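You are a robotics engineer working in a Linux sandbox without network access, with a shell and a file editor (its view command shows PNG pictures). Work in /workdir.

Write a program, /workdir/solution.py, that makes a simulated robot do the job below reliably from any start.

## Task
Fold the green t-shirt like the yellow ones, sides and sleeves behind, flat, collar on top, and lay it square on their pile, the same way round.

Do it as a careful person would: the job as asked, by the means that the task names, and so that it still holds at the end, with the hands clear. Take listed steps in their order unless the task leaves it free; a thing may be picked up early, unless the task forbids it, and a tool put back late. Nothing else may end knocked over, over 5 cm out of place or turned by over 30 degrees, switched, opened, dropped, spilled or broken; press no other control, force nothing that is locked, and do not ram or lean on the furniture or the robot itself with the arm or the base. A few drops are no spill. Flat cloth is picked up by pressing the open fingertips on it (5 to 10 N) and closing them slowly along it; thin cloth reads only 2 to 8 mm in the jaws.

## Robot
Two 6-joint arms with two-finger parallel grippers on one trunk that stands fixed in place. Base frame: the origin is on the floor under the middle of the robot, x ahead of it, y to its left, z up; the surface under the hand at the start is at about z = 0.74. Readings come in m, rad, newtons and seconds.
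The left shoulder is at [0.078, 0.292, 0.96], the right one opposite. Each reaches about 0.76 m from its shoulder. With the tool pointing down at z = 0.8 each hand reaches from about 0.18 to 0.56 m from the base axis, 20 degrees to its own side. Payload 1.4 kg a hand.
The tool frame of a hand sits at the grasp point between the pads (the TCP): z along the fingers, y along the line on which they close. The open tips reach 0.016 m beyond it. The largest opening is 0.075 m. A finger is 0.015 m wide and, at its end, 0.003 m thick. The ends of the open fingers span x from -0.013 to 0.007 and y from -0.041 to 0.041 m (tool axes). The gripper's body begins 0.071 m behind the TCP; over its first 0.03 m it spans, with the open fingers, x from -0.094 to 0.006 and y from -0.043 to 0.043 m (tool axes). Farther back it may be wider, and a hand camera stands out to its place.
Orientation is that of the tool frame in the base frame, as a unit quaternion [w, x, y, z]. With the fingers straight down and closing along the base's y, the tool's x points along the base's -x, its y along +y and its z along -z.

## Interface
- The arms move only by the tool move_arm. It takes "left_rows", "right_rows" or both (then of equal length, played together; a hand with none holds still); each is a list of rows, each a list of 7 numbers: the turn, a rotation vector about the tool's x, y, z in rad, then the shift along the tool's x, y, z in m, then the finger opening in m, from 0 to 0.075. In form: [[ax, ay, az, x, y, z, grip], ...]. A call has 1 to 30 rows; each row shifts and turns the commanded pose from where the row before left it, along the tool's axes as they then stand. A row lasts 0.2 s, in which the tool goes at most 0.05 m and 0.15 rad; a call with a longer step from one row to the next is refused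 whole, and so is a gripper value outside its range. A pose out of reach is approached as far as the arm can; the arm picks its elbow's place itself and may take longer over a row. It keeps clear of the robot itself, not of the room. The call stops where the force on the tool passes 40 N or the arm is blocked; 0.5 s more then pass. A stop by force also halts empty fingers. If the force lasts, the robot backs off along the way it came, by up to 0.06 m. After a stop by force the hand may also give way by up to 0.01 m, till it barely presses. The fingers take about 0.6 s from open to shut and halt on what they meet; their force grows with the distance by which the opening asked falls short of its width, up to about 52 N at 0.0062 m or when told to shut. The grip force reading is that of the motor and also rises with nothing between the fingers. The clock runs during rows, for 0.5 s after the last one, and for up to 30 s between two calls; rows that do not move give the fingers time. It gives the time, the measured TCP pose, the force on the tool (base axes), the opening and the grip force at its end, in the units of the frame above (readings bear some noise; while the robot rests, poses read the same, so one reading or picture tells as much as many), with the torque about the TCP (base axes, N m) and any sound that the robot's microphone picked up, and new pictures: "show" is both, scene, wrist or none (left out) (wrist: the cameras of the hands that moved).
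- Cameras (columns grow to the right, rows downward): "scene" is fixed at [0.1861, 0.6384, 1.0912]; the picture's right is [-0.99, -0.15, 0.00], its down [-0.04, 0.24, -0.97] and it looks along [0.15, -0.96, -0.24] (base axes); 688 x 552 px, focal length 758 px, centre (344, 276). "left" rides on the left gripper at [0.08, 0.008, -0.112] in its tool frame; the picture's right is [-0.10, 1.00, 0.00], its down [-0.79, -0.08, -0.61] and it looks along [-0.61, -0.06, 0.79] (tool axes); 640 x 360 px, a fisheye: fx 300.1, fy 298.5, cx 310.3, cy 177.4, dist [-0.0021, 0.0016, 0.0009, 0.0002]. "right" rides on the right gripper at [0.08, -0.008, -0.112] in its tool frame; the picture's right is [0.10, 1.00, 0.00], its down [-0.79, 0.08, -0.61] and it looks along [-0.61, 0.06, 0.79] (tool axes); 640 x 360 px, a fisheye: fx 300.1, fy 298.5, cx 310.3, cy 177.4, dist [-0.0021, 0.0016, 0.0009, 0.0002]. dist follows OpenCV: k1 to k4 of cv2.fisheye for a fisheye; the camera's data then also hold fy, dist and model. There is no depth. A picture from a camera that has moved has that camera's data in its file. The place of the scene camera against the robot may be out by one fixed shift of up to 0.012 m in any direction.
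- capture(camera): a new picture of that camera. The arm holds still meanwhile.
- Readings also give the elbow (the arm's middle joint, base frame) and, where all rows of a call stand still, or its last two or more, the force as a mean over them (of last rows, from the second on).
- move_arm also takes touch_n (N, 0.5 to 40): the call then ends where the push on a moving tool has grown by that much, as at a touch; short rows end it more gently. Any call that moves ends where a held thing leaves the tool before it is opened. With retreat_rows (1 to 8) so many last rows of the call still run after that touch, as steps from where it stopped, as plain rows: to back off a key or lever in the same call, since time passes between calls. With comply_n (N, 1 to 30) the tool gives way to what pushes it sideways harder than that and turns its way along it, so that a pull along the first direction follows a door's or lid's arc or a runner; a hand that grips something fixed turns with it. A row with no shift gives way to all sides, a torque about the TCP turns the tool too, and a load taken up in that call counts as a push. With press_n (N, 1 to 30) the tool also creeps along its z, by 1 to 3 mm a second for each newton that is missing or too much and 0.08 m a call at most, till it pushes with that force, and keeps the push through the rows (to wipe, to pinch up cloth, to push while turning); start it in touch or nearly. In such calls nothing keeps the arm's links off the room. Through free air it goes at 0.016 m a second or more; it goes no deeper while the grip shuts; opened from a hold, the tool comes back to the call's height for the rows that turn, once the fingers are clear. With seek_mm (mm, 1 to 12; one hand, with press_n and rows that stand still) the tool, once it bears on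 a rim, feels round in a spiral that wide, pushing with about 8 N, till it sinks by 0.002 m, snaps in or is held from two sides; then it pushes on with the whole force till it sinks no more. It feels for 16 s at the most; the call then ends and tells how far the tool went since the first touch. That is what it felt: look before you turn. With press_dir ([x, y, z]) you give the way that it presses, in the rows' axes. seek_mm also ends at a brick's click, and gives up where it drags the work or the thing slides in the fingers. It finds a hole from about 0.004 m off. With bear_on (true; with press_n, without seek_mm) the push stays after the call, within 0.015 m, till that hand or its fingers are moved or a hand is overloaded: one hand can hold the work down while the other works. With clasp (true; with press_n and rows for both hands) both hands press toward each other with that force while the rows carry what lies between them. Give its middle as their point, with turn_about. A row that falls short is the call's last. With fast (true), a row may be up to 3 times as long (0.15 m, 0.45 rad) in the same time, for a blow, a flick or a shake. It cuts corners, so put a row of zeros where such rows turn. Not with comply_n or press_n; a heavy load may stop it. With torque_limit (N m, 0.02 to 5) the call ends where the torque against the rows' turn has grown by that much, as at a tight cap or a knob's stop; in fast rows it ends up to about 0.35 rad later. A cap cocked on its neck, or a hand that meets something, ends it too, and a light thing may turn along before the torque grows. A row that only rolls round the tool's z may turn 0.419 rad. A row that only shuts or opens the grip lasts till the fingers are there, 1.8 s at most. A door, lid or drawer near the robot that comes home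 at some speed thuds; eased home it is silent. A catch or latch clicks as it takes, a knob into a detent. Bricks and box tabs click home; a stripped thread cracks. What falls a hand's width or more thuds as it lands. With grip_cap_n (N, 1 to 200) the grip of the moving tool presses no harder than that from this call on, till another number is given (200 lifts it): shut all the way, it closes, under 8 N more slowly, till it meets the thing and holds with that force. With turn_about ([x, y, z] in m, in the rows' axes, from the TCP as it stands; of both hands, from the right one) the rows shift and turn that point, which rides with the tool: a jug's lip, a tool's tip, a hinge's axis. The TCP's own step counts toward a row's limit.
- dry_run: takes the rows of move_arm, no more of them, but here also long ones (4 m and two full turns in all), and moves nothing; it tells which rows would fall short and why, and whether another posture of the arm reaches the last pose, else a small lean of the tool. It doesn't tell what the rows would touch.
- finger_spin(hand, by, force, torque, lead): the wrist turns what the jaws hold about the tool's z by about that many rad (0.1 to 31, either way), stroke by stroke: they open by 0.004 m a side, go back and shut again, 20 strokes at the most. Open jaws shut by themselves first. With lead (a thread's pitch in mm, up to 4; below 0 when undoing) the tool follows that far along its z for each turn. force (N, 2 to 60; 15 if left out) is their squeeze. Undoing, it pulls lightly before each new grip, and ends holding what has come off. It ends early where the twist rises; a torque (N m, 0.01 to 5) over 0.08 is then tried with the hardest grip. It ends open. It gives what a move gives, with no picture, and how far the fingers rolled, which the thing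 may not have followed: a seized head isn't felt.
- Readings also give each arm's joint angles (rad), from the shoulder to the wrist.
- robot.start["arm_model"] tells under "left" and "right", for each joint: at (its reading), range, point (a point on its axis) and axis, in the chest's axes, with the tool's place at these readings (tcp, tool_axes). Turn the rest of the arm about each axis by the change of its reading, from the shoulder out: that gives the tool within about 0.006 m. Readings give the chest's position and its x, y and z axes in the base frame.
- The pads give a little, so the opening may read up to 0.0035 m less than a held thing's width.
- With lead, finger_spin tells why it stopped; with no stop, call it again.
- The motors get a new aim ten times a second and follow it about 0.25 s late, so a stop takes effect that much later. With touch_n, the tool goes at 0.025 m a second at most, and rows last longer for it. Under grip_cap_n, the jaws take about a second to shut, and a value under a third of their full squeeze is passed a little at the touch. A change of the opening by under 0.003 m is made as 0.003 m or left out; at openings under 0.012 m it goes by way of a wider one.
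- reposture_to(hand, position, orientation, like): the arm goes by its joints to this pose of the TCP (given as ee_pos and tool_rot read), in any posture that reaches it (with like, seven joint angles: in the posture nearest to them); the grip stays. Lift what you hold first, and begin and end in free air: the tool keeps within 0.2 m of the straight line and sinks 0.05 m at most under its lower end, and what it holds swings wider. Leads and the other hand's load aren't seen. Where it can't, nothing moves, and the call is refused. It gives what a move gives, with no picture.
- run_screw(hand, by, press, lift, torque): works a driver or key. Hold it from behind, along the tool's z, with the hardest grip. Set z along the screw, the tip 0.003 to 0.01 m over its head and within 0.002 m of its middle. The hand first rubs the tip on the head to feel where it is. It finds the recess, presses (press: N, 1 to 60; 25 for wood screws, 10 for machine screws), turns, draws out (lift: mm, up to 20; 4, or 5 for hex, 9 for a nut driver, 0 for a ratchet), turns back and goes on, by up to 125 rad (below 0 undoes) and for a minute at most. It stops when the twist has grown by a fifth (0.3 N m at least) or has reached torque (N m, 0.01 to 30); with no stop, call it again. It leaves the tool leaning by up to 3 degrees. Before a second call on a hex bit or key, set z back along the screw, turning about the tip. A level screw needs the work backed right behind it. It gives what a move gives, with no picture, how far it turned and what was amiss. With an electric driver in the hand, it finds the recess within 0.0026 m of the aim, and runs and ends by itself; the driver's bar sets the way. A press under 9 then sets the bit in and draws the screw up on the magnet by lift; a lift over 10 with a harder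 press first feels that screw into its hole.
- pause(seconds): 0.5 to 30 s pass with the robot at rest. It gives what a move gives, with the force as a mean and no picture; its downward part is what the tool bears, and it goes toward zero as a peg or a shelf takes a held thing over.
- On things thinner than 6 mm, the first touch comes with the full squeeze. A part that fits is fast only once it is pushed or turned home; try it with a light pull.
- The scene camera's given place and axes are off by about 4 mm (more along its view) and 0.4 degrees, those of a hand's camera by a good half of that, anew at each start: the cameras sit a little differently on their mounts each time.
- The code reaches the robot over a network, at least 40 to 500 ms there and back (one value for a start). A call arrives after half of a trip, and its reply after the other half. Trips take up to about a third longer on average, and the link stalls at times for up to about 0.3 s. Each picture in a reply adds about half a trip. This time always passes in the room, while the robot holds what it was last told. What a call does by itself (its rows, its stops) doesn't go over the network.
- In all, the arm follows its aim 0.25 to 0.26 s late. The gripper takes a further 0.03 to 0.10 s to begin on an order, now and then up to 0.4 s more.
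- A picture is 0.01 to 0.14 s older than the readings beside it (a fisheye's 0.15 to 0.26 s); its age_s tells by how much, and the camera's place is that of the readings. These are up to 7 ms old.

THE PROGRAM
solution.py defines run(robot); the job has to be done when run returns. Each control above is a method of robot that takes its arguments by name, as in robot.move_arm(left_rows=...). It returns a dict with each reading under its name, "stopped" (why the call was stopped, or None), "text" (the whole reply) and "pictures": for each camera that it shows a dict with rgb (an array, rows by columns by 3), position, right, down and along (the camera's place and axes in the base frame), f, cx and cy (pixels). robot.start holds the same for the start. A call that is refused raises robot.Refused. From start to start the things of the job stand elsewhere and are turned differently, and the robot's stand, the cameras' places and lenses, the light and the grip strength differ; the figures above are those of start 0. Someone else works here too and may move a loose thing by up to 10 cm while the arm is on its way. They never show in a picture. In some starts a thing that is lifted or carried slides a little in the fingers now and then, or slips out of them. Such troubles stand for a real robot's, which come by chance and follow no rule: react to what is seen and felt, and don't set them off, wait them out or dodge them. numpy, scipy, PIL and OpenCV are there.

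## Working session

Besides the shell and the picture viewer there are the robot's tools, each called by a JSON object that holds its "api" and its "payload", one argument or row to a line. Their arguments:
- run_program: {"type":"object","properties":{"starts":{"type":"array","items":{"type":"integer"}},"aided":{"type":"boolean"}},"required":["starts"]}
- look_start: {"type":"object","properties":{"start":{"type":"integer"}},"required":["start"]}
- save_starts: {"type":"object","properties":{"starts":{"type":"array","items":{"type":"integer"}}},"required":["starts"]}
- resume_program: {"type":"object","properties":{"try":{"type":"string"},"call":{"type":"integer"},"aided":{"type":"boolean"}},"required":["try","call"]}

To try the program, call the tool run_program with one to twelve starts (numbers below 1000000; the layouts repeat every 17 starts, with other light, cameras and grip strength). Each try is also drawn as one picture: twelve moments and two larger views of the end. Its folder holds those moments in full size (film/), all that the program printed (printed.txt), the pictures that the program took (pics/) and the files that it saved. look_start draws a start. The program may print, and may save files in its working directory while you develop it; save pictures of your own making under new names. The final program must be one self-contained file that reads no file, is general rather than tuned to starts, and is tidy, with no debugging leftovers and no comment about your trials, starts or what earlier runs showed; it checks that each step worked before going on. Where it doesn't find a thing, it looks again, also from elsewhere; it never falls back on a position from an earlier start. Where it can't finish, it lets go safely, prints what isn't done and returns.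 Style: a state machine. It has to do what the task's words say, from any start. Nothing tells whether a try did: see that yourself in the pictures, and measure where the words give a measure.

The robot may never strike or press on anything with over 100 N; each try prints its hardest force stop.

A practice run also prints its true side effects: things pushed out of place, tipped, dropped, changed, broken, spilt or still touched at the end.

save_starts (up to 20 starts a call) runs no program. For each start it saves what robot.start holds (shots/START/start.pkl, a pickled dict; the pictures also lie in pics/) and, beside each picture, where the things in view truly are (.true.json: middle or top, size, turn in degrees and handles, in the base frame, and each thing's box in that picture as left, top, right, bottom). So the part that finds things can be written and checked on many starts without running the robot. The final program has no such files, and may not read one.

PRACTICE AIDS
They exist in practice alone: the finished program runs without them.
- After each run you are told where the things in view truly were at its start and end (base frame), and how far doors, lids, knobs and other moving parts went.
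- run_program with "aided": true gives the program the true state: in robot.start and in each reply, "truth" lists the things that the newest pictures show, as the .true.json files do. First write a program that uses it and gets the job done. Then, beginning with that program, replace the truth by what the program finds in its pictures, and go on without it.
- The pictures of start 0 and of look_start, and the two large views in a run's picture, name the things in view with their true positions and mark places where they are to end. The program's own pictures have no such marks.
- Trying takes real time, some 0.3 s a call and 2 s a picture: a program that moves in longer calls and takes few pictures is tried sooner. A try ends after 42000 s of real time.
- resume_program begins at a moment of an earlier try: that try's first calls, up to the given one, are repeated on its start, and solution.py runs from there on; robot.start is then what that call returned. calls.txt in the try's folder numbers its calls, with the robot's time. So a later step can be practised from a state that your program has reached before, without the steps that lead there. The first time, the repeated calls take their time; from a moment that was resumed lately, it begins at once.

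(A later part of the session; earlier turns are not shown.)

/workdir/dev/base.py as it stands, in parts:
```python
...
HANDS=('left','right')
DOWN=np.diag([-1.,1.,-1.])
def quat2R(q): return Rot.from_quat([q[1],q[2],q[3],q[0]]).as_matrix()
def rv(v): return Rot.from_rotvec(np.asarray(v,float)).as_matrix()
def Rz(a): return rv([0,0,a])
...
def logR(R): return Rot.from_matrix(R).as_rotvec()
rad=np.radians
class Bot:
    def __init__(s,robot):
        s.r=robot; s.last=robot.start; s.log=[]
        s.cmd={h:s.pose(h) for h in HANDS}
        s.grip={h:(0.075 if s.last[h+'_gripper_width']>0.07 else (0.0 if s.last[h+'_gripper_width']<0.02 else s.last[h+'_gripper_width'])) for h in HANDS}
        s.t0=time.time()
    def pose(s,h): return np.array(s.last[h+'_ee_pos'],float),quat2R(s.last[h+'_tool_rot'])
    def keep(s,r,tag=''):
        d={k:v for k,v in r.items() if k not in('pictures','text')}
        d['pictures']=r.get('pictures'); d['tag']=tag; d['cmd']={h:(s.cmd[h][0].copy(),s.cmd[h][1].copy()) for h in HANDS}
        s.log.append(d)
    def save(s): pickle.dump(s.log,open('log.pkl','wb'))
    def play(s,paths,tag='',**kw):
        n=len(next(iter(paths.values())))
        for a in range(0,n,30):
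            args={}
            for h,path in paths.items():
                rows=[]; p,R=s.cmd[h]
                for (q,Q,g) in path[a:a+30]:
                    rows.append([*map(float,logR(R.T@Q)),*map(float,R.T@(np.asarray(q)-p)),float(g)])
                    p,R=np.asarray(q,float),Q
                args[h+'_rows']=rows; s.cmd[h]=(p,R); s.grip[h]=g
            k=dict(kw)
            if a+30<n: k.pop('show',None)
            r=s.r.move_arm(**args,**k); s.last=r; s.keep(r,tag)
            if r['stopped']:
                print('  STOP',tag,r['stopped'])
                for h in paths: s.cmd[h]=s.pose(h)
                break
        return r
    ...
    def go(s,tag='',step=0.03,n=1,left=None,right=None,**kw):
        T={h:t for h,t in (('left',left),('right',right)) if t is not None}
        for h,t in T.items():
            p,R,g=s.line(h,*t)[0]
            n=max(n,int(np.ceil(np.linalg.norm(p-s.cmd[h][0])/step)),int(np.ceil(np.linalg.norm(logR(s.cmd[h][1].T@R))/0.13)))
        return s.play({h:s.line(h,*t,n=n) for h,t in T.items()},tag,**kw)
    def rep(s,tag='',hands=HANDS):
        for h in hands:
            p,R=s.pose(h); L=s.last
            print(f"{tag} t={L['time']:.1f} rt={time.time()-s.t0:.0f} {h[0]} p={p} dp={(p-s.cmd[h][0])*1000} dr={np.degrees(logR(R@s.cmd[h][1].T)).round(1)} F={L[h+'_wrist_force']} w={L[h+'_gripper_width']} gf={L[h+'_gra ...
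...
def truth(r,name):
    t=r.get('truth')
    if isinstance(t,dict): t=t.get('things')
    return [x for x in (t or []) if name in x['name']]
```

```bash
cd /workdir; ls runs/003_start0 runs/003_start0/*/; cat runs/003_start0/calls.txt | cut -c1-200; head -c 4200 runs/003_start0/printed.txt
```

```text
runs/003_start0:
calls.txt
film
film.png
log.pkl
pics
printed.txt
solution.py

runs/003_start0/film/:
00_0s.png
01_1s.png
02_1s.png
03_5s.png
04_8s.png
05_11s.png
06_11s.png
07_20s.png
08_22s.png
09_24s.png
10_24s.png
11_24s.png

runs/003_start0/pics/:
000_left.json
000_left.png
000_right.json
000_right.png
000_scene.json
000_scene.png
001_left.json
001_left.png
001_right.json
001_right.png
001_scene.json
001_scene.png
004_left.json
004_left.png
004_right.json
004_right.png
004_scene.json
004_scene.png
005_left.json
005_left.png
005_right.json
005_right.png
005_scene.json
005_scene.png
006_right.json
006_right.png
006_scene.json
006_scene.png
008_right.json
008_right.png
008_scene.json
008_scene.png
009_right.json
009_right.png
009_scene.json
009_scene.png
010_left.json
010_left.png
011_right.json
011_right.png
011_scene.json
011_scene.png
012_left.json
012_left.png
1 1.0 s move_arm
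2 2.1 s move_arm
3 3.0 s move_arm
4 4.8 s move_arm
5 8.3 s move_arm
6 10.8 s move_arm
7 12.4 s move_arm
8 20.0 s move_arm
9 21.8 s move_arm
10 22.0 s capture
11 23.9 s move_arm
12 24.0 s capture
/workdir/runs/003_start0 [{'name': 'green t-shirt', 'centre': [0.392, 0.003, 0.742], 'corners': [[0.175, 0.137, 0.742], [0.2, -0.163, 0.742], [0.511, -0.218, 0.743], [0.474, 0.241, 0.743]], 'top_z': 0.748, 'own_corners': [[0.2, -0.163, 0.742], [0.175, 0.137, 0.742], [0.474, 0.241, 0.743], [0.511, -0.218, 0.743]], 'lies_open': 1.0, 'neck': [0.571, 0.018, 0.742]}, {'name': 'folded yellow t-shirt', 'centre': [0.371, -0.377, 0.77], 'size': [0.18, 0.199, 0.02], 'yaw': -84.0, 'tilt': 0, 'foot_top_z': [0.76, 0.781]}, {'name': 'folded yellow t-shirt', 'centre': [0.377, -0.369, 0.75], 'size': [0.18, 0.199, 0.02], 'yaw': -87.0, 'tilt': 0, 'foot_top_z': [0.737, 0.762]}]
up t=1.0 rt=5 l p=[0.3552 0.1719 0.9819] dp=[ 25.2 -28.1 -68.1] dr=[  0.2 -18.7   0.3] F=[-2.6, 0.3, -0.8] w=0.075 gf=0.0
up t=1.0 rt=5 r p=[ 0.3227 -0.1559  0.9867] dp=[ -7.3  44.1 -63.3] dr=[  0.3 -17.5  -0.7] F=[-2.3, 0.5, -0.7] w=0.075 gf=0.0
time: 1.0
left_ee_pos: [0.3552, 0.1719, 0.9819]
left_tool_rot: [-0.055, -0.003, 0.998, 0.001]
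left_wrist_force: [-2.6, 0.3, -0.8]
left_torque: [0.01, -0.03, 0.01]
left_gripper_width: 0.075
left_grasp_force: 0.0
left_joint angles: [0.344, 0.454, 0.0, 1.283, 1.51, 1.536, 0.347]
left_elbow: [0.1881, 0.254, 1.197]
left hand out of reach, approached as far as the arm can: row 2 (row 2: joint 4 at its end (1 is at the shoulder); short by 0.009 m and 0.035 rad)
right_ee_pos: [0.3227, -0.1559, 0.9867]
right_tool_rot: [-0.065, 0.005, 0.998, 0.004]
right_wrist_force: [-2.3, 0.5, -0.7]
right_torque: [0.02, -0.05, 0.02]
right_gripper_width: 0.075
right_grasp_force: 0.0
right_joint angles: [0.41, 0.363, 0.0, 1.398, 1.494, 1.513, 0.415]
right_elbow: [0.1639, -0.2551, 1.2069]
left joints allow a turn about the tool's z of: [2.443, -1.745]
right joints allow a turn about the tool's z of: [0.0, 0.0]
chest position: [0.0001, 0.0001, 0.9599]
chest axes: [[1.0, 0.0, 0.0], [0.0, 1.0, 0.0], [0.0, 0.0, 1.0]]
['stopped', 'text', 'time', 'left_ee_pos', 'left_tool_rot', 'left_wrist_force', 'left_torque', 'left_gripper_width', 'left_grasp_force', 'left_joint angles', 'left_elbow', 'left hand out of reach, approached as far as the arm can', 'right_ee_pos', 'right_tool_rot', 'right_wrist_force', 'right_torque', 'right_gripper_width', 'right_grasp_force', 'right_joint angles', 'right_elbow', "left joints allow a turn about the tool's z of", "right joints allow a turn about the tool's z of", 'chest position', 'chest axes', 'truth', 'pictures']
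still t=2.1 rt=7 l p=[0.3523 0.1729 0.983 ] dp=[ 22.3 -27.1 -67. ] dr=[  0.4 -17.8   0.1] F=[-2.7, 0.6, -0.6] w=0.075 gf=0.0
still t=2.1 rt=7 r p=[ 0.3175 -0.1582  0.9886] dp=[-12.5  41.8 -61.4] dr=[  0.2 -16.2  -0.2] F=[-0.1, -0.5, -0.4] w=0.075 gf=0.0
still t=3.0 rt=9 l p=[0.3524 0.1729 0.983 ] dp=[ 22.4 -27.1 -67. ] dr=[  0.4 -17.8   0.1] F=[-2.3, 0.9, -0.9] w=0.075 gf=0.2
still t=3.0 rt=9 r p=[ 0.3175 -0.1582  0.9886] dp=[-12.5  41.8 -61.4] dr=[  0.2 -16.2  -0.2] F=[-0.7, -0.7, -0.2] w=0.075 gf=0.0
up2 t=4.8 rt=15 l p=[0.4305 0.0925 0.9588] dp=[ 30.5 -27.5 -41.2] dr=[ -0.7 -16.5  -0.9] F=[-2.5, 3.1, -1.7] w=0.075 gf=0.0
up2 t=4.8 rt=15 r p=[ 0.3927 -0.3046  0.9632] dp=[ -7.3  45.4 -36.8] dr=[  0.5 -14.1  -1. ] F=[-1.7, -0.3, -0.4] w=0.075 gf=0.2
over t=8.3 rt=24 l p=[0.4133 0.1737 0.845 ] dp=[ 63.3 -26.3 -55. ] dr=[  0.2 -16.8   0.4] F=[1.3, -0.3, 0.0] w=0.075 gf=0.0
over t=8.3 rt=24 r p=[ 0.5243 -0.1425  0.7915] dp=[44.3 47.5 -8.5] dr=[  0.6 -14.5   0.9] F=[-1.1, -0.7, 0.9] w=0.04 gf=0.1
  STOP touch stopped in row 9 (right hand): the force on the tool changed by as much as was asked; the commanded pose now lies on the row's line, as far along as the tool got
touch t=10.8 rt=48 r p=[ 0.5323 -0.1426  0.7598] dp=[0. 0. 0.] dr=[0. 0. 0.] F=[3.2, 1.5, 4.3] w=0.04 gf=0.0
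time: 10.8
left_ee_pos: [0.4139, 0.1738, 0.8452]
left_tool_rot: [0.101, 0.699, 0.7, 0.104]
left_wrist_force: [-0.2, -0.1, 0.2]
left_torque: [0.02, -0.03, 0.0]
left_gripper_width: 0.075
left_grasp_force: 0.1
left_joint angles: [0.51, 0.372, 0.0, 1.981, 0.534, 1.716, -1.079]
left_elbow: [0.1609, 0.2429, 1.2059]
right_ee_pos: [0.5323, -0.1426, 0.7598]
right_tool_rot: [0.127, -0.006, 0.992, 0.005]
right_wrist_force: [3.2, 1.5, 4.3]
right_torque: [-0.07, 
```

View /workdir/runs/003_start0/film.png

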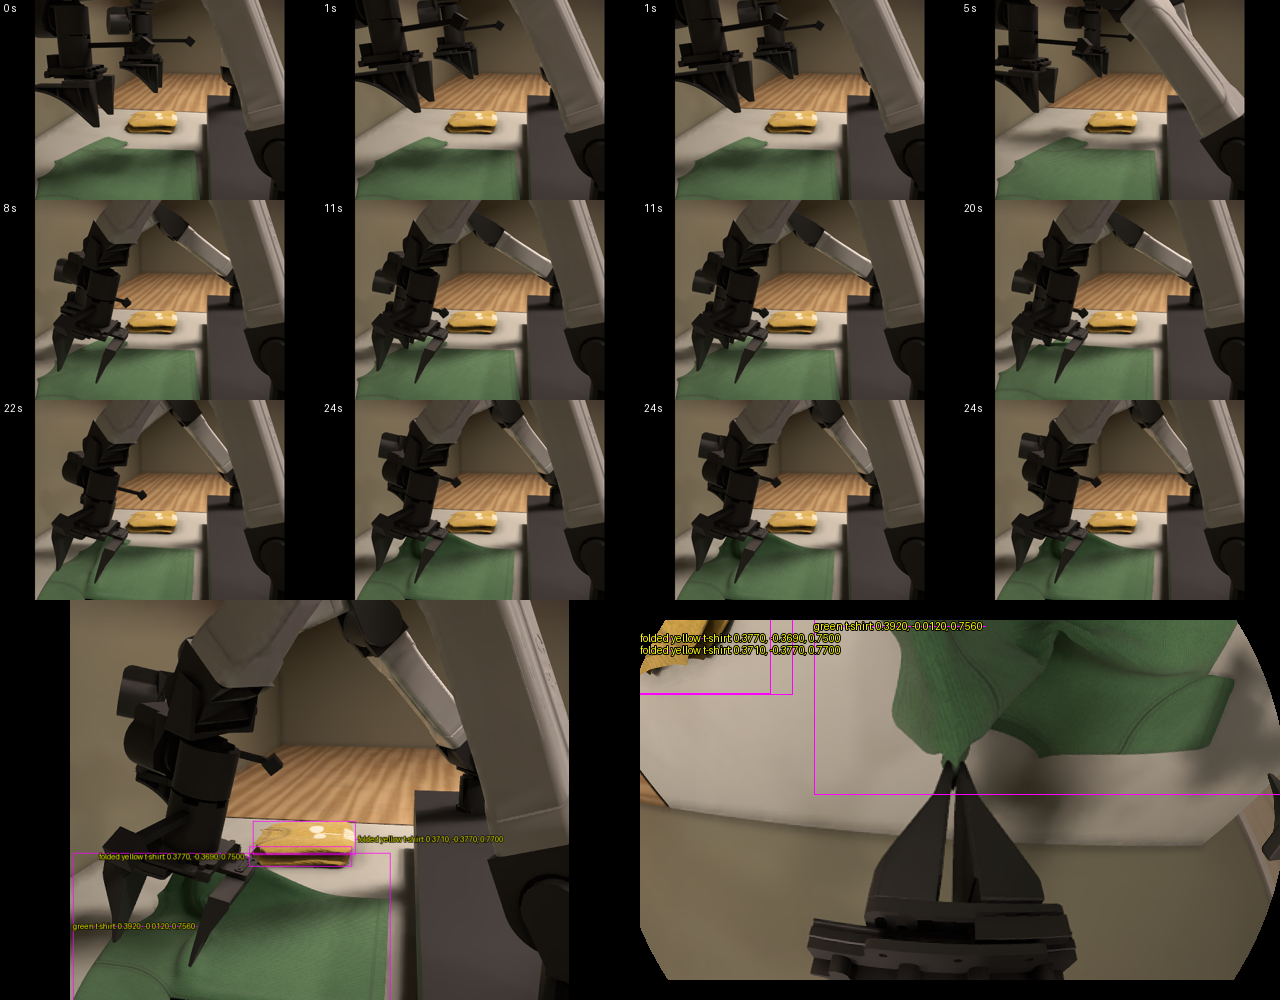

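```bash
cd /workdir && which gcc g++ cc clang; python3 -m pip list 2>/dev/null | head -40
cat >> dev/base.py <<'EOF'
# ---------------- cameras
def camR(p): 
    M=np.array([p['right'],p['down'],p['along']],float).T
    u,_,vt=np.linalg.svd(M); return u@vt
def rays(p,uv):
    uv=np.asarray(uv,float); x=(uv[...,0]-p['cx'])/p['f']; y=(uv[...,1]-p['cy'])/p.get('fy',p['f'])
    if p.get('model')=='fisheye':
        td=np.hypot(x,y)+1e-12; t=td.copy(); k=p['dist']
        for _ in range(5): t=td/(1+k[0]*t**2+k[1]*t**4+k[2]*t**6+k[3]*t**8)
        s=np.sin(t)/td; return np.stack([x*s,y*s,np.cos(t)],-1)
    d=np.stack([x,y,np.ones_like(x)],-1); return d/np.linalg.norm(d,axis=-1,keepdims=True)
def project(p,X,pos=None,R=None):
    pos=np.asarray(p['position']) if pos is None else pos; R=camR(p) if R is None else R
    c=(np.asarray(X,float)-pos)@R
    if p.get('model')=='fisheye':
        r=np.hypot(c[...,0],c[...,1])+1e-12; t=np.arctan2(r,c[...,2]); k=p['dist']
        s=t*(1+k[0]*t**2+k[1]*t**4+k[2]*t**6+k[3]*t**8)/r
    else: s=1/np.maximum(c[...,2],1e-6)
    return np.stack([p['cx']+p['f']*c[...,0]*s,p['cy']+p.get('fy',p['f'])*c[...,1]*s],-1)
def ground(p,uv,z,pos=None,R=None):
    pos=np.asarray(p['position']) if pos is None else pos; R=camR(p) if R is None else R
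    d=rays(p,uv)@R.T; return pos+d*((z-pos[2])/d[...,2])[...,None]
def topview(p,z=0.742,pos=None,R=None,box=(0.1,0.8,-0.65,0.45),res=0.001):
    xs=np.arange(box[1],box[0],-res); ys=np.arange(box[3],box[2],-res)
    X,Y=np.meshgrid(xs,ys,indexing='ij')
    uv=project(p,np.stack([X,Y,np.full_like(X,z)],-1),pos,R).astype(np.float32)
    return cv2.remap(p['rgb'],uv[...,0],uv[...,1],cv2.INTER_LINEAR)
# ---------------- kinematics
class Arm:
    J=[0,1,3,4,5,6]
    def __init__(s,m,chest=(0,0,0.96)):
        s.at=np.array(m['at'])[s.J]; s.rng=np.array(m['range'])[s.J]; s.pt=np.array(m['point'])[s.J]+chest
        s.ax=np.array(m['axis'])[s.J]; s.ax/=np.linalg.norm(s.ax,axis=1,keepdims=True)
        s.tcp=np.array(m['tcp'])+chest; s.R=Rot.from_matrix(np.array(m['tool_axes']).T).as_matrix()
        s.K=[np.array([[0,-a[2],a[1]],[a[2],0,-a[0]],[-a[1],a[0],0]]) for a in s.ax]; s.K2=[k@k for k in s.K]
    def fk(s,q):
        R=np.eye(3); t=np.zeros(3); P=[];A=[]
        for i in range(6):
            P.append(R@s.pt[i]+t); A.append(R@s.ax[i]); d=q[i]-s.at[i]
            R=R@(np.eye(3)+np.sin(d)*s.K[i]+(1-np.cos(d))*s.K2[i]); t=P[-1]-R@s.pt[i]
        return R@s.tcp+t,R@s.R,np.array(P),np.array(A)
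    def ik(s,p,R,q=None,it=60):
        q=s.at.copy() if q is None else q.copy()
        lo=s.rng[:,0]+0.02; hi=s.rng[:,1]-0.02; lo[2]=0.45
        for _ in range(it):
            p0,R0,P,A=s.fk(q); e=np.r_[p-p0,0.3*logR(R@R0.T)]
            if np.linalg.norm(e)<2e-4: break
            Jm=np.r_[np.cross(A,p0-P).T,0.3*A.T]
            dq=Jm.T@np.linalg.solve(Jm@Jm.T+1e-4*np.eye(6),e); dq*=min(1,0.4/np.abs(dq).max())
            q=np.clip(q+dq,lo,hi)
        return q,np.linalg.norm(e)
EOF
cat > dev/t1.py <<'EOF'
from base import *
import json
from PIL import Image
s=pickle.load(open('../shots/0/start.pkl','rb'))
L=pickle.load(open('../runs/003_start0/log.pkl','rb'))
for h in HANDS:
    a=Arm(s['arm_model'][h])
    for d in L[::2]:
        q=np.array(d[h+'_joint angles'])[a.J]; p,R,P,A=a.fk(q)
        print(h,(p-d[h+'_ee_pos'])*1000,np.degrees(logR(R@quat2R(d[h+'_tool_rot']).T)))
ims=[]
for i,c in [(2,'right'),(2,'left'),(5,'right'),(5,'scene')]:
    s=pickle.load(open(f'../shots/{i}/start.pkl','rb')); p=s['pictures'][c]
    im=topview(p,res=0.0015)
    T=json.load(open(f'../shots/{i}/pics/000_right.true.json'))['things']
    for t in T:
        for q in (t['own_corners']+[t['neck']] if 'neck' in t else [t['centre']]):
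            cv2.circle(im,(int((0.45-q[1])/0.0015),int((0.8-q[0])/0.0015)),3,(255,0,0),-1)
    ims.append(im)
Image.fromarray(np.vstack([np.hstack(ims[:2]),np.hstack(ims[2:])])).save('v.png')
EOF
cd dev && python3 t1.py
```

```text
left [-0.2595 -0.2624 -0.1894] [-0.0922  0.0002 -0.1123]
left [ 0.2311 -0.3787  0.1702] [-0.1365 -0.0867  0.0268]
left [-0.3484 -0.2283  0.1976] [-0.006  -0.022   0.0207]
left [-0.0214 -0.2765 -0.0051] [ 0.0309 -0.0697 -0.0526]
left [-0.1214 -0.2765 -0.1051] [ 0.0308  0.0906 -0.0522]
left [-0.1214 -0.2765 -0.1051] [ 0.0308  0.0906 -0.0522]
left [-0.2214 -0.2765 -0.1051] [ 0.0308  0.0906 -0.0522]
right [-0.2871 -0.071  -0.5197] [-0.0067  0.1335  0.0591]
right [-0.16    0.148  -0.0917] [ 0.0001 -0.037  -0.0868]
right [ 0.1401 -0.0088 -0.1449] [-0.0042  0.0158  0.0229]
right [0.4851 0.2747 0.4211] [ 0.1108 -0.016  -0.0039]
right [0.3957 0.1558 0.2902] [-0.0221 -0.0387  0.0494]
right [-0.1927 -0.1756 -0.4605] [-0.0266  0.1015 -0.098 ]
right [ 0.5951 -0.3633  0.2703] [ 0.014  -0.0034  0.0068]which: no gcc in (/usr/local/sbin:/usr/local/bin:/usr/sbin:/usr/bin:/sbin:/bin)
which: no g++ in (/usr/local/sbin:/usr/local/bin:/usr/sbin:/usr/bin:/sbin:/bin)
which: no cc in (/usr/local/sbin:/usr/local/bin:/usr/sbin:/usr/bin:/sbin:/bin)
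which: no clang in (/usr/local/sbin:/usr/local/bin:/usr/sbin:/usr/bin:/sbin:/bin)
```

View /workdir/dev/v.png

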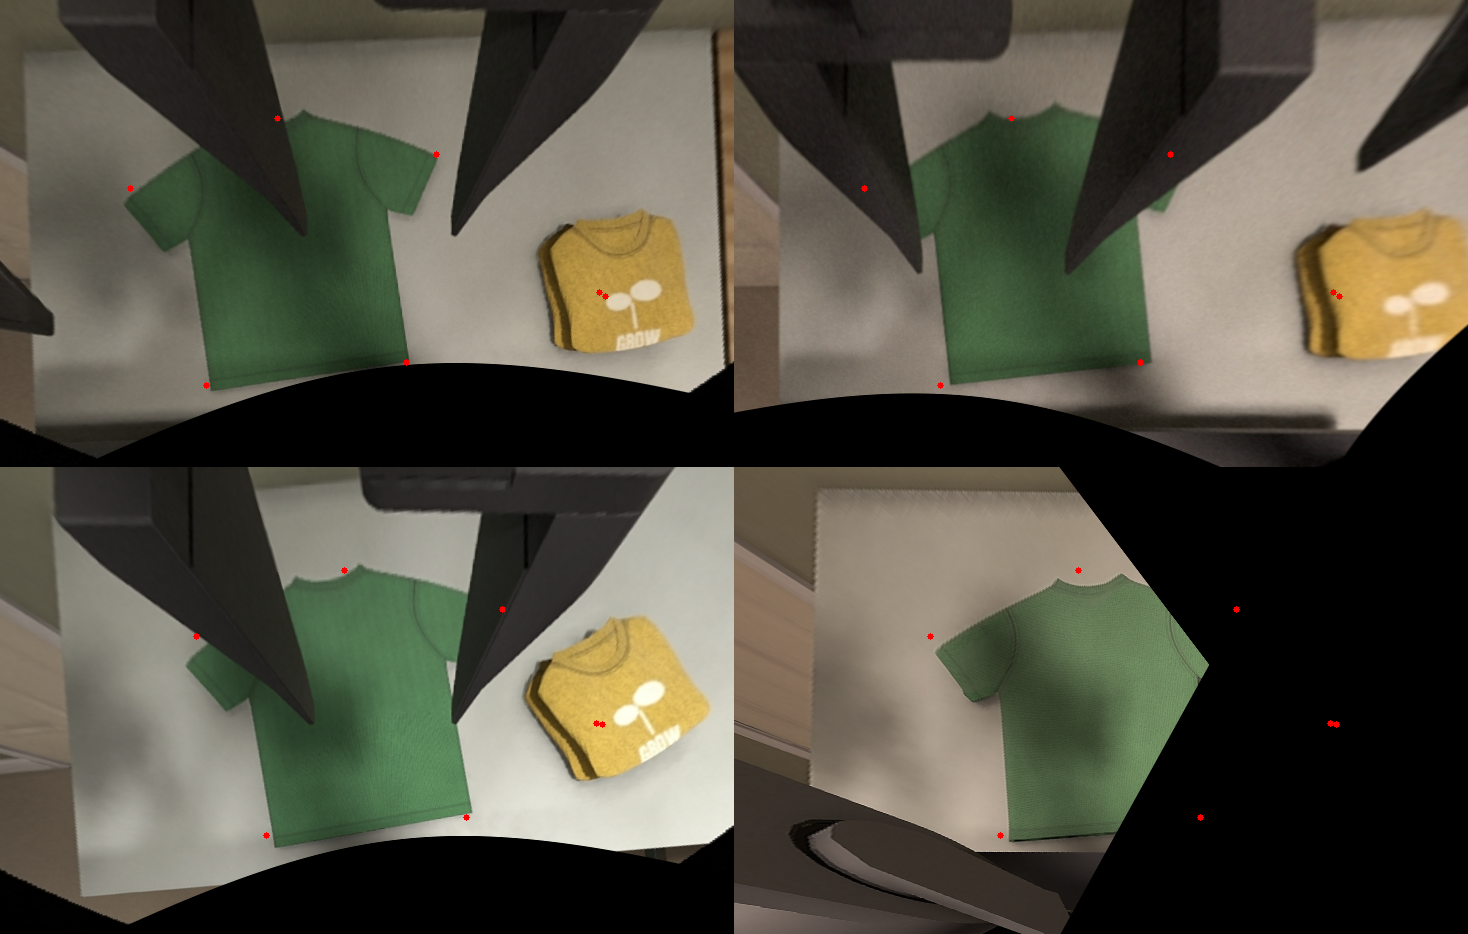

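```bash
cd /workdir/dev && cat >> base.py <<'EOF'
# ---------------- colours
def green_mask(rgb):
    f=cv2.GaussianBlur(rgb.astype(np.float32),(0,0),0.8); r,g,b=f[...,0],f[...,1],f[...,2]
    sc=(g-np.maximum(r,0.5*(r+b)))/(g+8)
    m=((sc>0.16)&(g>b)).astype(np.uint8)
    m=cv2.morphologyEx(m,cv2.MORPH_OPEN,np.ones((3,3),np.uint8))
    n,lab,st,_=cv2.connectedComponentsWithStats(m)
    return np.isin(lab,[i for i in range(1,n) if st[i,4]>150 and sc[lab==i].mean()>0.24])
def edge_points(rgb,m):
    f=cv2.GaussianBlur(rgb.astype(np.float32),(0,0),1.0)
    cs,_=cv2.findContours(m.astype(np.uint8),cv2.RETR_EXTERNAL,cv2.CHAIN_APPROX_NONE)
    if not cs: return np.zeros((0,2))
    uv=np.vstack([c[:,0] for c in cs]); H,W=m.shape
    sm=cv2.GaussianBlur(m.astype(np.float32),(0,0),2); gy,gx=np.gradient(sm)
    n=-np.c_[gx[uv[:,1],uv[:,0]],gy[uv[:,1],uv[:,0]]]; n/=np.linalg.norm(n,axis=1,keepdims=True)+1e-9
    ok=(uv[:,0]>5)&(uv[:,1]>5)&(uv[:,0]<W-6)&(uv[:,1]<H-6); uv=uv[ok]; n=n[ok]
    ts=np.arange(-4,4.01,0.25); P=(uv[:,None]+n[:,None]*ts[None,:,None]).astype(np.float32)
    prof=cv2.remap(f[...,0],P[...,0],P[...,1],cv2.INTER_LINEAR)
    ok=prof[:,-1]>1.7*prof[:,0]+5
    mid=(prof[:,0]+prof[:,-1])/2; k=(prof<mid[:,None]).sum(1)
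    return (uv+n*(ts[np.clip(k,0,len(ts)-1)]-0.125)[:,None])[ok]
def poly_dist(P,poly):
    a=poly; d=np.roll(poly,-1,0)-a
    w=P[:,None]-a; t=np.clip((w*d).sum(-1)/(d*d).sum(-1),0,1); e=w-t[...,None]*d
    D=np.linalg.norm(e,axis=-1); k=D.argmin(1); i=np.arange(len(P))
    return D[i,k]*np.sign(e[i,k,0]*d[k,1]-e[i,k,1]*d[k,0])
def shirt_frame(t):
    c=np.array(t['own_corners']+[t['neck']])[:,:2]
    M=np.array([[0,-.1507],[0,.1507],[.306,.2303],[.306,-.2303],[.385,0]])
    a=M-M.mean(0); b=c-c.mean(0); ang=np.arctan2((a[:,0]*b[:,1]-a[:,1]*b[:,0]).sum(),(a*b).sum()); R=Rz(ang)[:2,:2]
    return c.mean(0)-R@M.mean(0),R
EOF
cat > t2.py <<'EOF'
from base import *
import json
from PIL import Image
from scipy.optimize import least_squares
half=np.array([[0,.1507],[.12,.1507],[.228,.150],[.218,.187],[.306,.2303],[.355,.135],[.384,.068],[.40,.05],[.388,.025]])
def full(h): return np.vstack([h*[1,-1],[[.385,0]],h[::-1]])
V=[]
for i in range(17):
    s=pickle.load(open(f'../shots/{i}/start.pkl','rb'))
    t=[x for x in json.load(open(f'../shots/{i}/pics/000_right.true.json'))['things'] if 'neck' in x][0]
    o,R=shirt_frame(t)
    for c in ['left','right','scene']:
        p=s['pictures'][c]; e=edge_points(p['rgb'],green_mask(p['rgb']))[::3]
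        V.append(dict(i=i,c=c,p=p,e=e,o=o,R=R,x=np.zeros(6),s=s))
def pts(v,x):
    p=v['p']; G=ground(p,v['e'],0.742,p['position']+x[3:],rv(x[:3])@camR(p)); return (G[:,:2]-v['o'])@v['R']
for it in range(3):
    poly=full(half)
    for v in V:
        sg=np.r_[[0.05]*3,[0.01]*3] if v['c']!='scene' else np.r_[[0.006]*3,[0.008]*3]
        v['x']=least_squares(lambda x:np.r_[poly_dist(pts(v,x),poly)/0.002,x/sg],v['x'],loss='soft_l1').x
    P=np.vstack([pts(v,v['x']) for v in V if v['c']!='scene'])
    h0=half.copy(); w=np.ones_like(half)*200; w[[0,4]]=1e5
    half=least_squares(lambda h:np.r_[poly_dist(P,full(h.reshape(-1,2)))/0.002,(h-h0.ravel())*w.ravel()],half.ravel(),loss='soft_l1').x.reshape(-1,2)
print(half)
for v in V:
    if v['c']=='scene': continue
    x=v['x']; tcp=np.array(v['s'][v['c']+'_ee_pos']); dt=v['p']['position']+x[3:]+rv(x[:3])@(tcp-v['p']['position'])-tcp
    print(v['i'],v['c'][0],len(v['e']),np.degrees(x[:3]).round(1),(x[3:]*1000).round(0),'tcp',(dt*1000).round(0),'rms %.1f'%(1000*np.median(np.abs(poly_dist(pts(v,x),full(half))))))
im=np.full((900,1000,3),255,np.uint8)
for q in P: cv2.circle(im,(int(500-q[1]*2000),int(850-q[0]*2000)),1,(0,120,0),-1)
cv2.polylines(im,[np.int32([(500-q[1]*2000,850-q[0]*2000) for q in full(half)])],True,(255,0,0))
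Image.fromarray(im).resize((700,630)).save('v.png')
EOF
time python3 t2.py
```

```text
[[0.     0.1507]
 [0.1185 0.1498]
 [0.2305 0.15  ]
 [0.2153 0.194 ]
 [0.306  0.2303]
 [0.3485 0.1523]
 [0.3854 0.064 ]
 [0.3959 0.05  ]
 [0.3821 0.016 ]]
0 l 199 [0.2 2.5 0.9] [13. -0. -3.] tcp [ 8.  2. -6.] rms 0.4
0 r 201 [-0.3  0.1 -0.5] [ 1. -0. -4.] tcp [ 1. -1. -4.] rms 0.4
1 l 204 [1.6 0.5 0.9] [ 2. -4.  2.] tcp [1. 1. 1.] rms 0.3
1 r 198 [ 0.9 -1.1  3.7] [ 0. -4. -1.] tcp [2. 3. 0.] rms 0.3
2 l 197 [1.8 0.6 0.5] [3. 0. 3.] tcp [2. 5. 2.] rms 0.2
2 r 229 [-0.1  0.  -1.9] [-0.  6.  0.] tcp [-0.  3.  0.] rms 0.4
3 l 209 [0.5 2.2 0. ] [ 8.  1. -1.] tcp [ 3.  2. -4.] rms 0.3
3 r 189 [ 1.1 -1.7 -4.3] [ 1. 10. -6.] tcp [ 4.  6. -3.] rms 0.4
4 l 0 [0. 0. 0.] [0. 0. 0.] tcp [0. 0. 0.] rms nan
4 r 0 [0. 0. 0.] [0. 0. 0.] tcp [0. 0. 0.] rms nan
5 l 189 [ 2.4  1.6 -1.1] [8. 0. 2.] tcp [ 4.  4. -1.] rms 0.3
5 r 218 [ 1.1 -0.1 -5. ] [ 2.  5. -2.] tcp [ 3.  1. -2.] rms 0.2
6 l 202 [ 3.2  0.5 -3.1] [ 3.  3. -4.] tcp [ 2.  5. -5.] rms 0.3
6 r 207 [ 0.2 -0.9  4.4] [ 1. -6. -5.] tcp [ 2.  1. -3.] rms 0.4
7 l 189 [-0.  -0.3 -0.8] [5. 0. 1.] tcp [ 5. -1.  1.] rms 0.4
7 r 221 [-2.5  0.7 -0.9] [ 8.  2. -8.] tcp [ 7. -4. -9.] rms 0.3
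8 l 226 [-0.9 -2.  -0.2] [-4. -6.  0.] tcp [-0. -8.  3.] rms 0.3
8 r 255 [ 0.2 -1.3  2.6] [-4. -1. -1.] tcp [-2.  4.  1.] rms 0.3
9 l 208 [-1.   2.6  2.6] [6. 3. 5.] tcp [1. 4. 1.] rms 0.2
9 r 0 [0. 0. 0.] [0. 0. 0.] tcp [0. 0. 0.] rms nan
10 l 143 [ 1.8 -0.8 -1.4] [ 1. -0.  0.] tcp [2. 1. 1.] rms 0.2
10 r 0 [0. 0. 0.] [0. 0. 0.] tcp [0. 0. 0.] rms nan
11 l 202 [ 3.8 -0.7 -0.4] [ 2. -2.  0.] tcp [3. 4. 1.] rms 0.3
11 r 204 [ 0.1 -1.8 -2.8] [-3.  5. -4.] tcp [ 1.  1. -2.] rms 0.3
12 l 211 [ 1.6 -2.  -3.8] [-3. -3. -4.] tcp [ 1. -5. -1.] rms 0.4
12 r 242 [-0.3  2.3 -4.6] [-0.  3.  4.] tcp [-5. -4.  1.] rms 0.3
13 l 179 [-0.3 -2.5 -2.4] [-4. -5. -6.] tcp [ 0. -9. -2.] rms 0.2
13 r 244 [-1.1  1.6  0.1] [ 3. -1.  4.] tcp [ 0. -3.  1.] rms 0.2
14 l 203 [ 3.3  0.4 -1.8] [ 4. -1.  5.] tcp [3. 3. 4.] rms 0.3
14 r 214 [-3.1  3.6  0.5] [14. -2.  6.] tcp [ 6. -8.  1.] rms 0.4
15 l 0 [0. 0. 0.] [0. 0. 0.] tcp [0. 0. 0.] rms nan
15 r 195 [-1.3 -1.2 -1.3] [ 3.  8. -6.] tcp [ 5.  3. -4.] rms 0.3
16 l 235 [ 0.5 -2.2  0.8] [-5. -4. -3.] tcp [-1. -1. -0.] rms 0.2
16 r 205 [-2.2  3.1  3.4] [11. -5.  3.] tcp [ 5. -4. -2.] rms 0.2
numpy/_core/fromnumeric.py:3860: RuntimeWarning: Mean of empty slice.
  return _methods._mean(a, axis=axis, dtype=dtype,
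numpy/_core/_methods.py:144: RuntimeWarning: invalid value encountered in scalar divide
  ret = ret.dtype.type(ret / rcount)

real	0m8.844s
user	0m10.891s
sys	0m0.462s
```

View /workdir/dev/v.png

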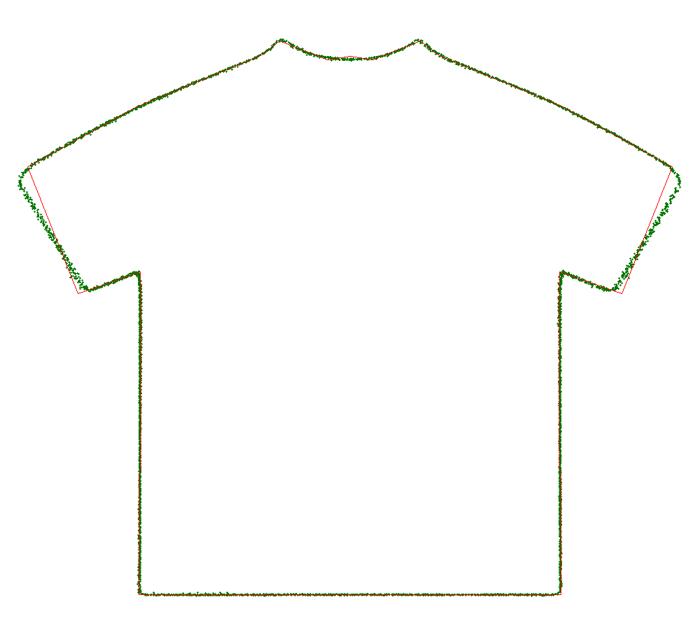

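```bash
cd /workdir/dev && python3 - <<'EOF'
s=open('base.py').read()
s=s.replace("""            if r['stopped']:
                print('  STOP',tag,r['stopped'])""","""            short=[k+': '+str(r[k]) for k in r if 'out of reach' in k]
            known=('stopped','text','time','truth','pictures','chest position','chest axes')
            odd=[k+': '+str(r[k]) for k in r if k not in known and not k.startswith(('left_','right_')) and 'joints allow' not in k and 'out of reach' not in k]
            if odd: print('  NOTE',tag,odd)
            if r['stopped'] or short:
                print('  STOP',tag,r['stopped'],short)""")
s=s.replace("        s.t0=time.time()\n","        s.t0=time.time(); s.arm={h:Arm(ARMS[h]) for h in HANDS}\n")
import pickle
m=pickle.load(open('../shots/0/start.pkl','rb'))['arm_model']
s+="ARMS="+repr(m)+"\n"
s+='''
TIP=np.array([-0.003,0,0.016])
def tool(yaw=0,lx=0,ly=0,frame=0):
    """fingers lean toward +x by lx, toward +y by ly (deg), all turned by frame (rad)"""
    return Rz(frame)@rv([rad(ly),-rad(lx),0])@Rz(rad(yaw))@DOWN
def at(tip,R,g=None): return (np.asarray(tip,float)-R@TIP,R,g)
def start_no(): return int(os.getcwd().split('start')[-1].split('_')[0])
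def tipof(b,h):
    p,R=b.pose(h); return p+R@TIP
def segdist(a,b,c,d):
    t=np.linspace(0,1,12)[:,None]; return np.linalg.norm((a+(b-a)*t)[:,None]-(c+(d-c)*t)[None],axis=-1).min()
def links(arm,q):
    p,R,P,A=arm.fk(q); z=R[:,2]; x=R[:,0]
    return [(P[1],P[2],.04),(P[2],P[3],.035),(P[3],P[4],.04),(P[4],p-0.044*x-0.08*z,.045),(p-0.044*x-0.08*z,p,.01),(p-0.044*x-0.112*z,p+0.08*x-0.112*z,.015)]
def clearance(arms,ql,qr):
    return min(segdist(a,b,c,d)-r-s for a,b,r in links(arms['left'],ql) for c,d,s in links(arms['right'],qr))
'''
open('base.py','w').write(s)
EOF
cat > t3.py <<'EOF'
from base import *
A={h:Arm(ARMS[h]) for h in HANDS}
def chk(name,l,r):
    ql,el=A['left'].ik(*l[:2]); qr,er=A['right'].ik(*r[:2])
    print(name,'err %.3f %.3f'%(el,er),ql.round(2),qr.round(2),'clear %.3f'%clearance(A,ql,qr))
for hx in (0.2,0.25):
  print(hx)
  chk('B pick',at([hx+.02,-.135,.74],tool()),at([hx+.29,-.21,.74],tool()))
  chk('B pick2',at([hx+.02,-.135,.74],tool(-90,0,-15)),at([hx+.29,-.21,.74],tool()))
  chk('B mid',at([hx+.02,-.09,.77],tool(0,0,-25)),at([hx+.29,-.09,.85],tool(0,15)))
  chk('B rel',at([hx+.02,-.045,.75],tool(0,0,-50)),at([hx+.29,.03,.75],tool(0,30,-20)))
  chk('B rel',at([hx+.02,-.045,.75],tool(0,0,-50)),at([hx+.29,.03,.75],tool(0,45,-35)))
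  chk('D pick',at([hx+.29,-.21,.74],tool(-45,32,-32)),at([hx+.02,-.135,.74],tool()))
  chk('D rel',at([hx+.29,.03,.75],tool(0,10,-55)),at([hx+.02,-.045,.75],tool(0,0,-45)))
  chk('H pick',at([hx+.02,.065,.74],tool(-90)),at([hx+.02,-.065,.74],tool(90)))
  chk('H pick',at([hx+.02,.065,.74],tool(-90,0,-25)),at([hx+.02,-.065,.74],tool(90,0,25)))
  chk('H pick0',at([hx+.02,.065,.74],tool(0)),at([hx+.02,-.065,.74],tool(0)))
  chk('H rel',at([hx+.36,.065,.76],tool(-90,-10,-30)),at([hx+.36,-.065,.76],tool(90,-10,30)))
  chk('H rel',at([hx+.36,.065,.76],tool(-90,-25,-45)),at([hx+.36,-.065,.76],tool(90,-25,45)))
EOF
python3 t3.py
```

```text
0.2
B pick err 0.000 0.000 [1.14 1.04 1.18 0.93 1.57 1.14] [0.19 1.04 1.18 0.93 1.57 0.19] clear 0.065
B pick2 err 0.000 0.000 [ 1.21  0.88  1.48  0.54  1.48 -0.35] [0.19 1.04 1.18 0.93 1.57 0.19] clear 0.065
B mid err 0.000 0.000 [1.   0.58 2.01 0.18 1.34 1.04] [0.46 0.78 1.19 0.94 1.69 0.45] clear 0.046
B rel err 0.000 0.029 [ 0.8   0.66  2.49 -0.71  1.01  1.01] [0.81 1.44 0.45 1.19 2.19 0.77] clear 0.027
B rel err 0.000 0.151 [ 0.8   0.66  2.49 -0.71  1.01  1.01] [0.91 1.64 0.45 1.41 2.57 0.9 ] clear -0.024
D pick err 0.000 0.000 [0.89 1.31 0.82 0.22 1.64 0.07] [0.69 0.38 2.4  0.36 1.57 0.69] clear 0.011
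D rel err 0.000 0.006 [ 0.26  1.01  1.6  -0.03  0.72  0.52] [1.09 1.18 1.16 1.52 1.9  1.22] clear 0.063
H pick err 0.000 0.000 [ 1.05  0.53  2.14  0.47  1.57 -0.53] [ 1.05  0.53  2.14  0.47  1.57 -0.53] clear -0.088
H pick err 0.000 0.000 [ 0.88  0.32  2.55 -0.07  1.3  -0.64] [ 0.88  0.31  2.55 -0.07  1.3  -0.64] clear 0.047
H pick0 err 0.000 0.000 [0.86 0.51 2.18 0.45 1.57 0.86] [0.86 0.51 2.18 0.45 1.57 0.86] clear -0.020
H rel err 0.209 0.210 [ 0.33  1.61  0.45  1.52  1.02 -1.24] [ 0.33  1.61  0.45  1.52  1.02 -1.24] clear 0.125
H rel err 0.276 0.276 [ 0.24  1.86  0.45  1.52  0.72 -1.46] [ 0.24  1.86  0.45  1.52  0.72 -1.46] clear 0.188
0.25
B pick err 0.000 0.000 [1.05 1.15 0.96 1.04 1.57 1.05] [0.17 1.35 0.55 1.24 1.57 0.17] clear 0.037
B pick2 err 0.000 0.000 [ 1.11  0.95  1.34  0.62  1.46 -0.44] [0.17 1.35 0.55 1.24 1.57 0.17] clear 0.038
B mid err 0.000 0.000 [0.89 0.67 1.85 0.28 1.3  0.94] [0.42 1.04 0.72 1.15 1.68 0.41] clear 0.044
B rel err 0.000 0.293 [ 0.69  0.7   2.32 -0.52  0.94  0.91] [0.74 1.68 0.45 1.52 2.18 0.69] clear 0.005
B rel err 0.000 0.300 [ 0.69  0.7   2.32 -0.52  0.94  0.91] [0.84 1.77 0.45 1.52 2.56 0.77] clear -0.042
D pick err 0.134 0.000 [0.82 1.57 0.45 0.53 1.6  0.02] [0.58 0.48 2.22 0.43 1.57 0.58] clear -0.005
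D rel err 0.000 0.047 [0.24 1.16 1.26 0.19 0.71 0.49] [0.99 1.29 0.91 1.52 1.97 1.14] clear 0.055
H pick err 0.000 0.000 [ 0.92  0.61  2.    0.53  1.57 -0.65] [ 0.92  0.61  2.    0.53  1.57 -0.65] clear -0.088
H pick err 0.000 0.000 [ 0.75  0.41  2.39  0.04  1.26 -0.77] [ 0.75  0.4   2.39  0.04  1.26 -0.77] clear 0.047
H pick0 err 0.000 0.000 [0.75 0.6  2.02 0.53 1.57 0.75] [0.75 0.6  2.02 0.53 1.57 0.75] clear -0.014
H rel err 0.336 0.336 [ 0.3   1.79  0.45  1.52  1.02 -1.27] [ 0.3   1.79  0.45  1.52  1.02 -1.27] clear 0.173
H rel err 0.374 0.375 [ 0.22  1.97  0.45  1.52  0.72 -1.48] [ 0.22  1.97  0.45  1.52  0.72 -1.48] clear 0.219
```

```bash
cd /workdir && cat > dev/prim.py <<'EOF'
ZT=0.741
def pinch(b,T,width=0.035,force=7,tag='pinch',z=ZT,rows=3,show='wrist',high=0.05):
    """T: hand -> (xy, R)"""
    b.go(tag+' over',step=0.045,**{h:at([*xy,z+high],R,width) for h,(xy,R) in T.items()})
    b.go(tag+' near',step=0.02,**{h:at([*xy,z+0.014],R) for h,(xy,R) in T.items()}); b.rep(tag+' near',T)
    b.go(tag+' press',n=6,press_n=force,**{h:(None,) for h in T}); b.rep(tag+' press',T)
    b.go(tag+' shut',n=rows,press_n=force,show=show,**{h:(None,None,0.0) for h in T}); b.rep(tag+' shut',T)
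    for h in T: b.cmd[h]=(b.pose(h)[0],b.cmd[h][1])
def arc(b,h,end,R1,height,n,zend=0.012,t0=0.0,t1=1.0,e=1.4):
    p0,R0=b.cmd[h]; a=p0+R0@TIP; c=np.array([*end,ZT+zend]); w=logR(R0.T@R1); out=[]
    for t in np.arange(1,n+1)/n:
        s=0.5*t+0.5*(1-np.cos(np.pi*t))/2
        q=a+(c-a)*s; q[2]+=height*(1-abs(2*s-1)**e)**(1/e)
        out.append(at(q,R0@rv(w*np.clip((t-t0)/(t1-t0),0,1)),0.0))
    return out
def check(b,paths,tag=''):
    Q={}
    for h,path in paths.items():
        q=np.array(b.last[h+'_joint angles'])[Arm.J]; Q[h]=[]
        for i,(p,R,g) in enumerate(path):
            q,e=b.arm[h].ik(p,R,q); Q[h].append(q)
            if e>0.002: print('  IK',tag,h,i,round(e,3),q)
def look(b,tag,x=0.30,y=0.14,z=0.97):
    r=b.go(tag,step=0.045,left=([x,y,z],tool(0,-10),0.075),right=([x,-y,z],tool(0,-10),0.075))
    r=b.go(tag,left=(None,),right=(None,),show='both'); b.rep(tag); print(tag,truth(r,'green')); return r
EOF
cat > dev/e2.py <<'EOF'
def run(robot):
    b=Bot(robot); k=start_no(); b.keep(robot.start,'start')
    try: body(b,robot,k)
    finally: b.save()
def body(b,robot,k):
    o,F=shirt_frame(truth(robot.start,'green')[0]); a=np.arctan2(F[1,0],F[0,0])
    S=lambda u,v:o+F@[u,v]
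    T=lambda yaw=0,lx=0,ly=0:tool(yaw,lx,ly,a)
    if k==0:
        for (x,y,z,yaw,lx,ly) in [(.3,.14,.97,0,-10,0),(.42,.14,.97,0,-5,0),(.4,.2,1.0,-60,0,0),(.4,.15,.97,-90,0,20),(.3,.33,.97,-20,-10,0),(.27,.13,.85,0,0,0),(.45,.17,.85,0,0,0),(.5,.15,.82,-90,0,0),(.3,.15,.82,-90,0,-20),(.35,.12,.85,60,0,0),(.42,.12,.8,0,25,0),(.58,.12,.8,-70,30,0),(.5,.2,1.12,-100,30,20)]:
            b.go('cal',step=0.045,left=([x,y,z],tool(yaw,lx,ly)),right=([x,-y,z],tool(-yaw,lx,-ly)))
            b.go('calpic',left=(None,),right=(None,),show='wrist'); b.rep('cal')
    if k==17:
        b.go('pre',step=0.045,left=at([*S(.02,.05),.87],T()),right=at([*S(.285,-.21),.87],T()))
        pinch(b,{'left':(S(.018,-.138),T()),'right':(S(.285,-.21),T(0,10))})
        P={'left':arc(b,'left',S(.018,-.05),T(0,0,-50),0.035,16),'right':arc(b,'right',S(.285,.02),T(0,25,0),0.10,16)}
        check(b,P)
        b.play({h:p[:8] for h,p in P.items()},'fold1',show='both'); b.rep('mid')
        b.play({h:p[8:] for h,p in P.items()},'fold2',show='both'); b.rep('end')
        b.go('open',left=(None,None,0.03),right=(None,None,0.03),show='both')
        b.go('off',left=at([*S(.018,-.0),.8],T(0,0,-50)),right=at([*S(.285,.02),.81],T(0,25,0)))
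        b.go('off',step=0.045,left=at([*S(.05,.12),.88],T()),right=at([*S(.25,-.15),.88],T()))
        look(b,'look')
    if k==34:
        pinch(b,{'left':(S(.275,.205),T(-90)),'right':(S(.285,-.21),T(0,20))})
        P={'right':arc(b,'right',S(.285,.02),T(0,55,0)@Rz(rad(-80)),0.10,16,zend=0.02)}
        check(b,P)
        b.play({h:p[:8] for h,p in P.items()},'fold1',show='both'); b.rep('mid')
        b.play({h:p[8:] for h,p in P.items()},'fold2',show='both'); b.rep('end')
        b.go('open',right=(None,None,0.025),show='both')
        b.go('off',right=at([*S(.285,.04),.83],b.cmd['right'][1]))
        b.go('off',step=0.045,right=([0.3,-0.14,.97],tool(0,-10),0.075),show='both')
        P={'left':arc(b,'left',S(.275,-.02),T(-90,22,0),0.10,14)}
        check(b,P)
        b.play(P,'fold3',show='both'); b.rep('end')
        b.go('open',left=(None,None,0.03),show='both')
        b.go('off',left=at([*S(.275,-.02),.83],b.cmd['left'][1]))
        look(b,'look')
EOF
cat dev/base.py dev/prim.py dev/e2.py > solution.py
```

```text
(no output)
```

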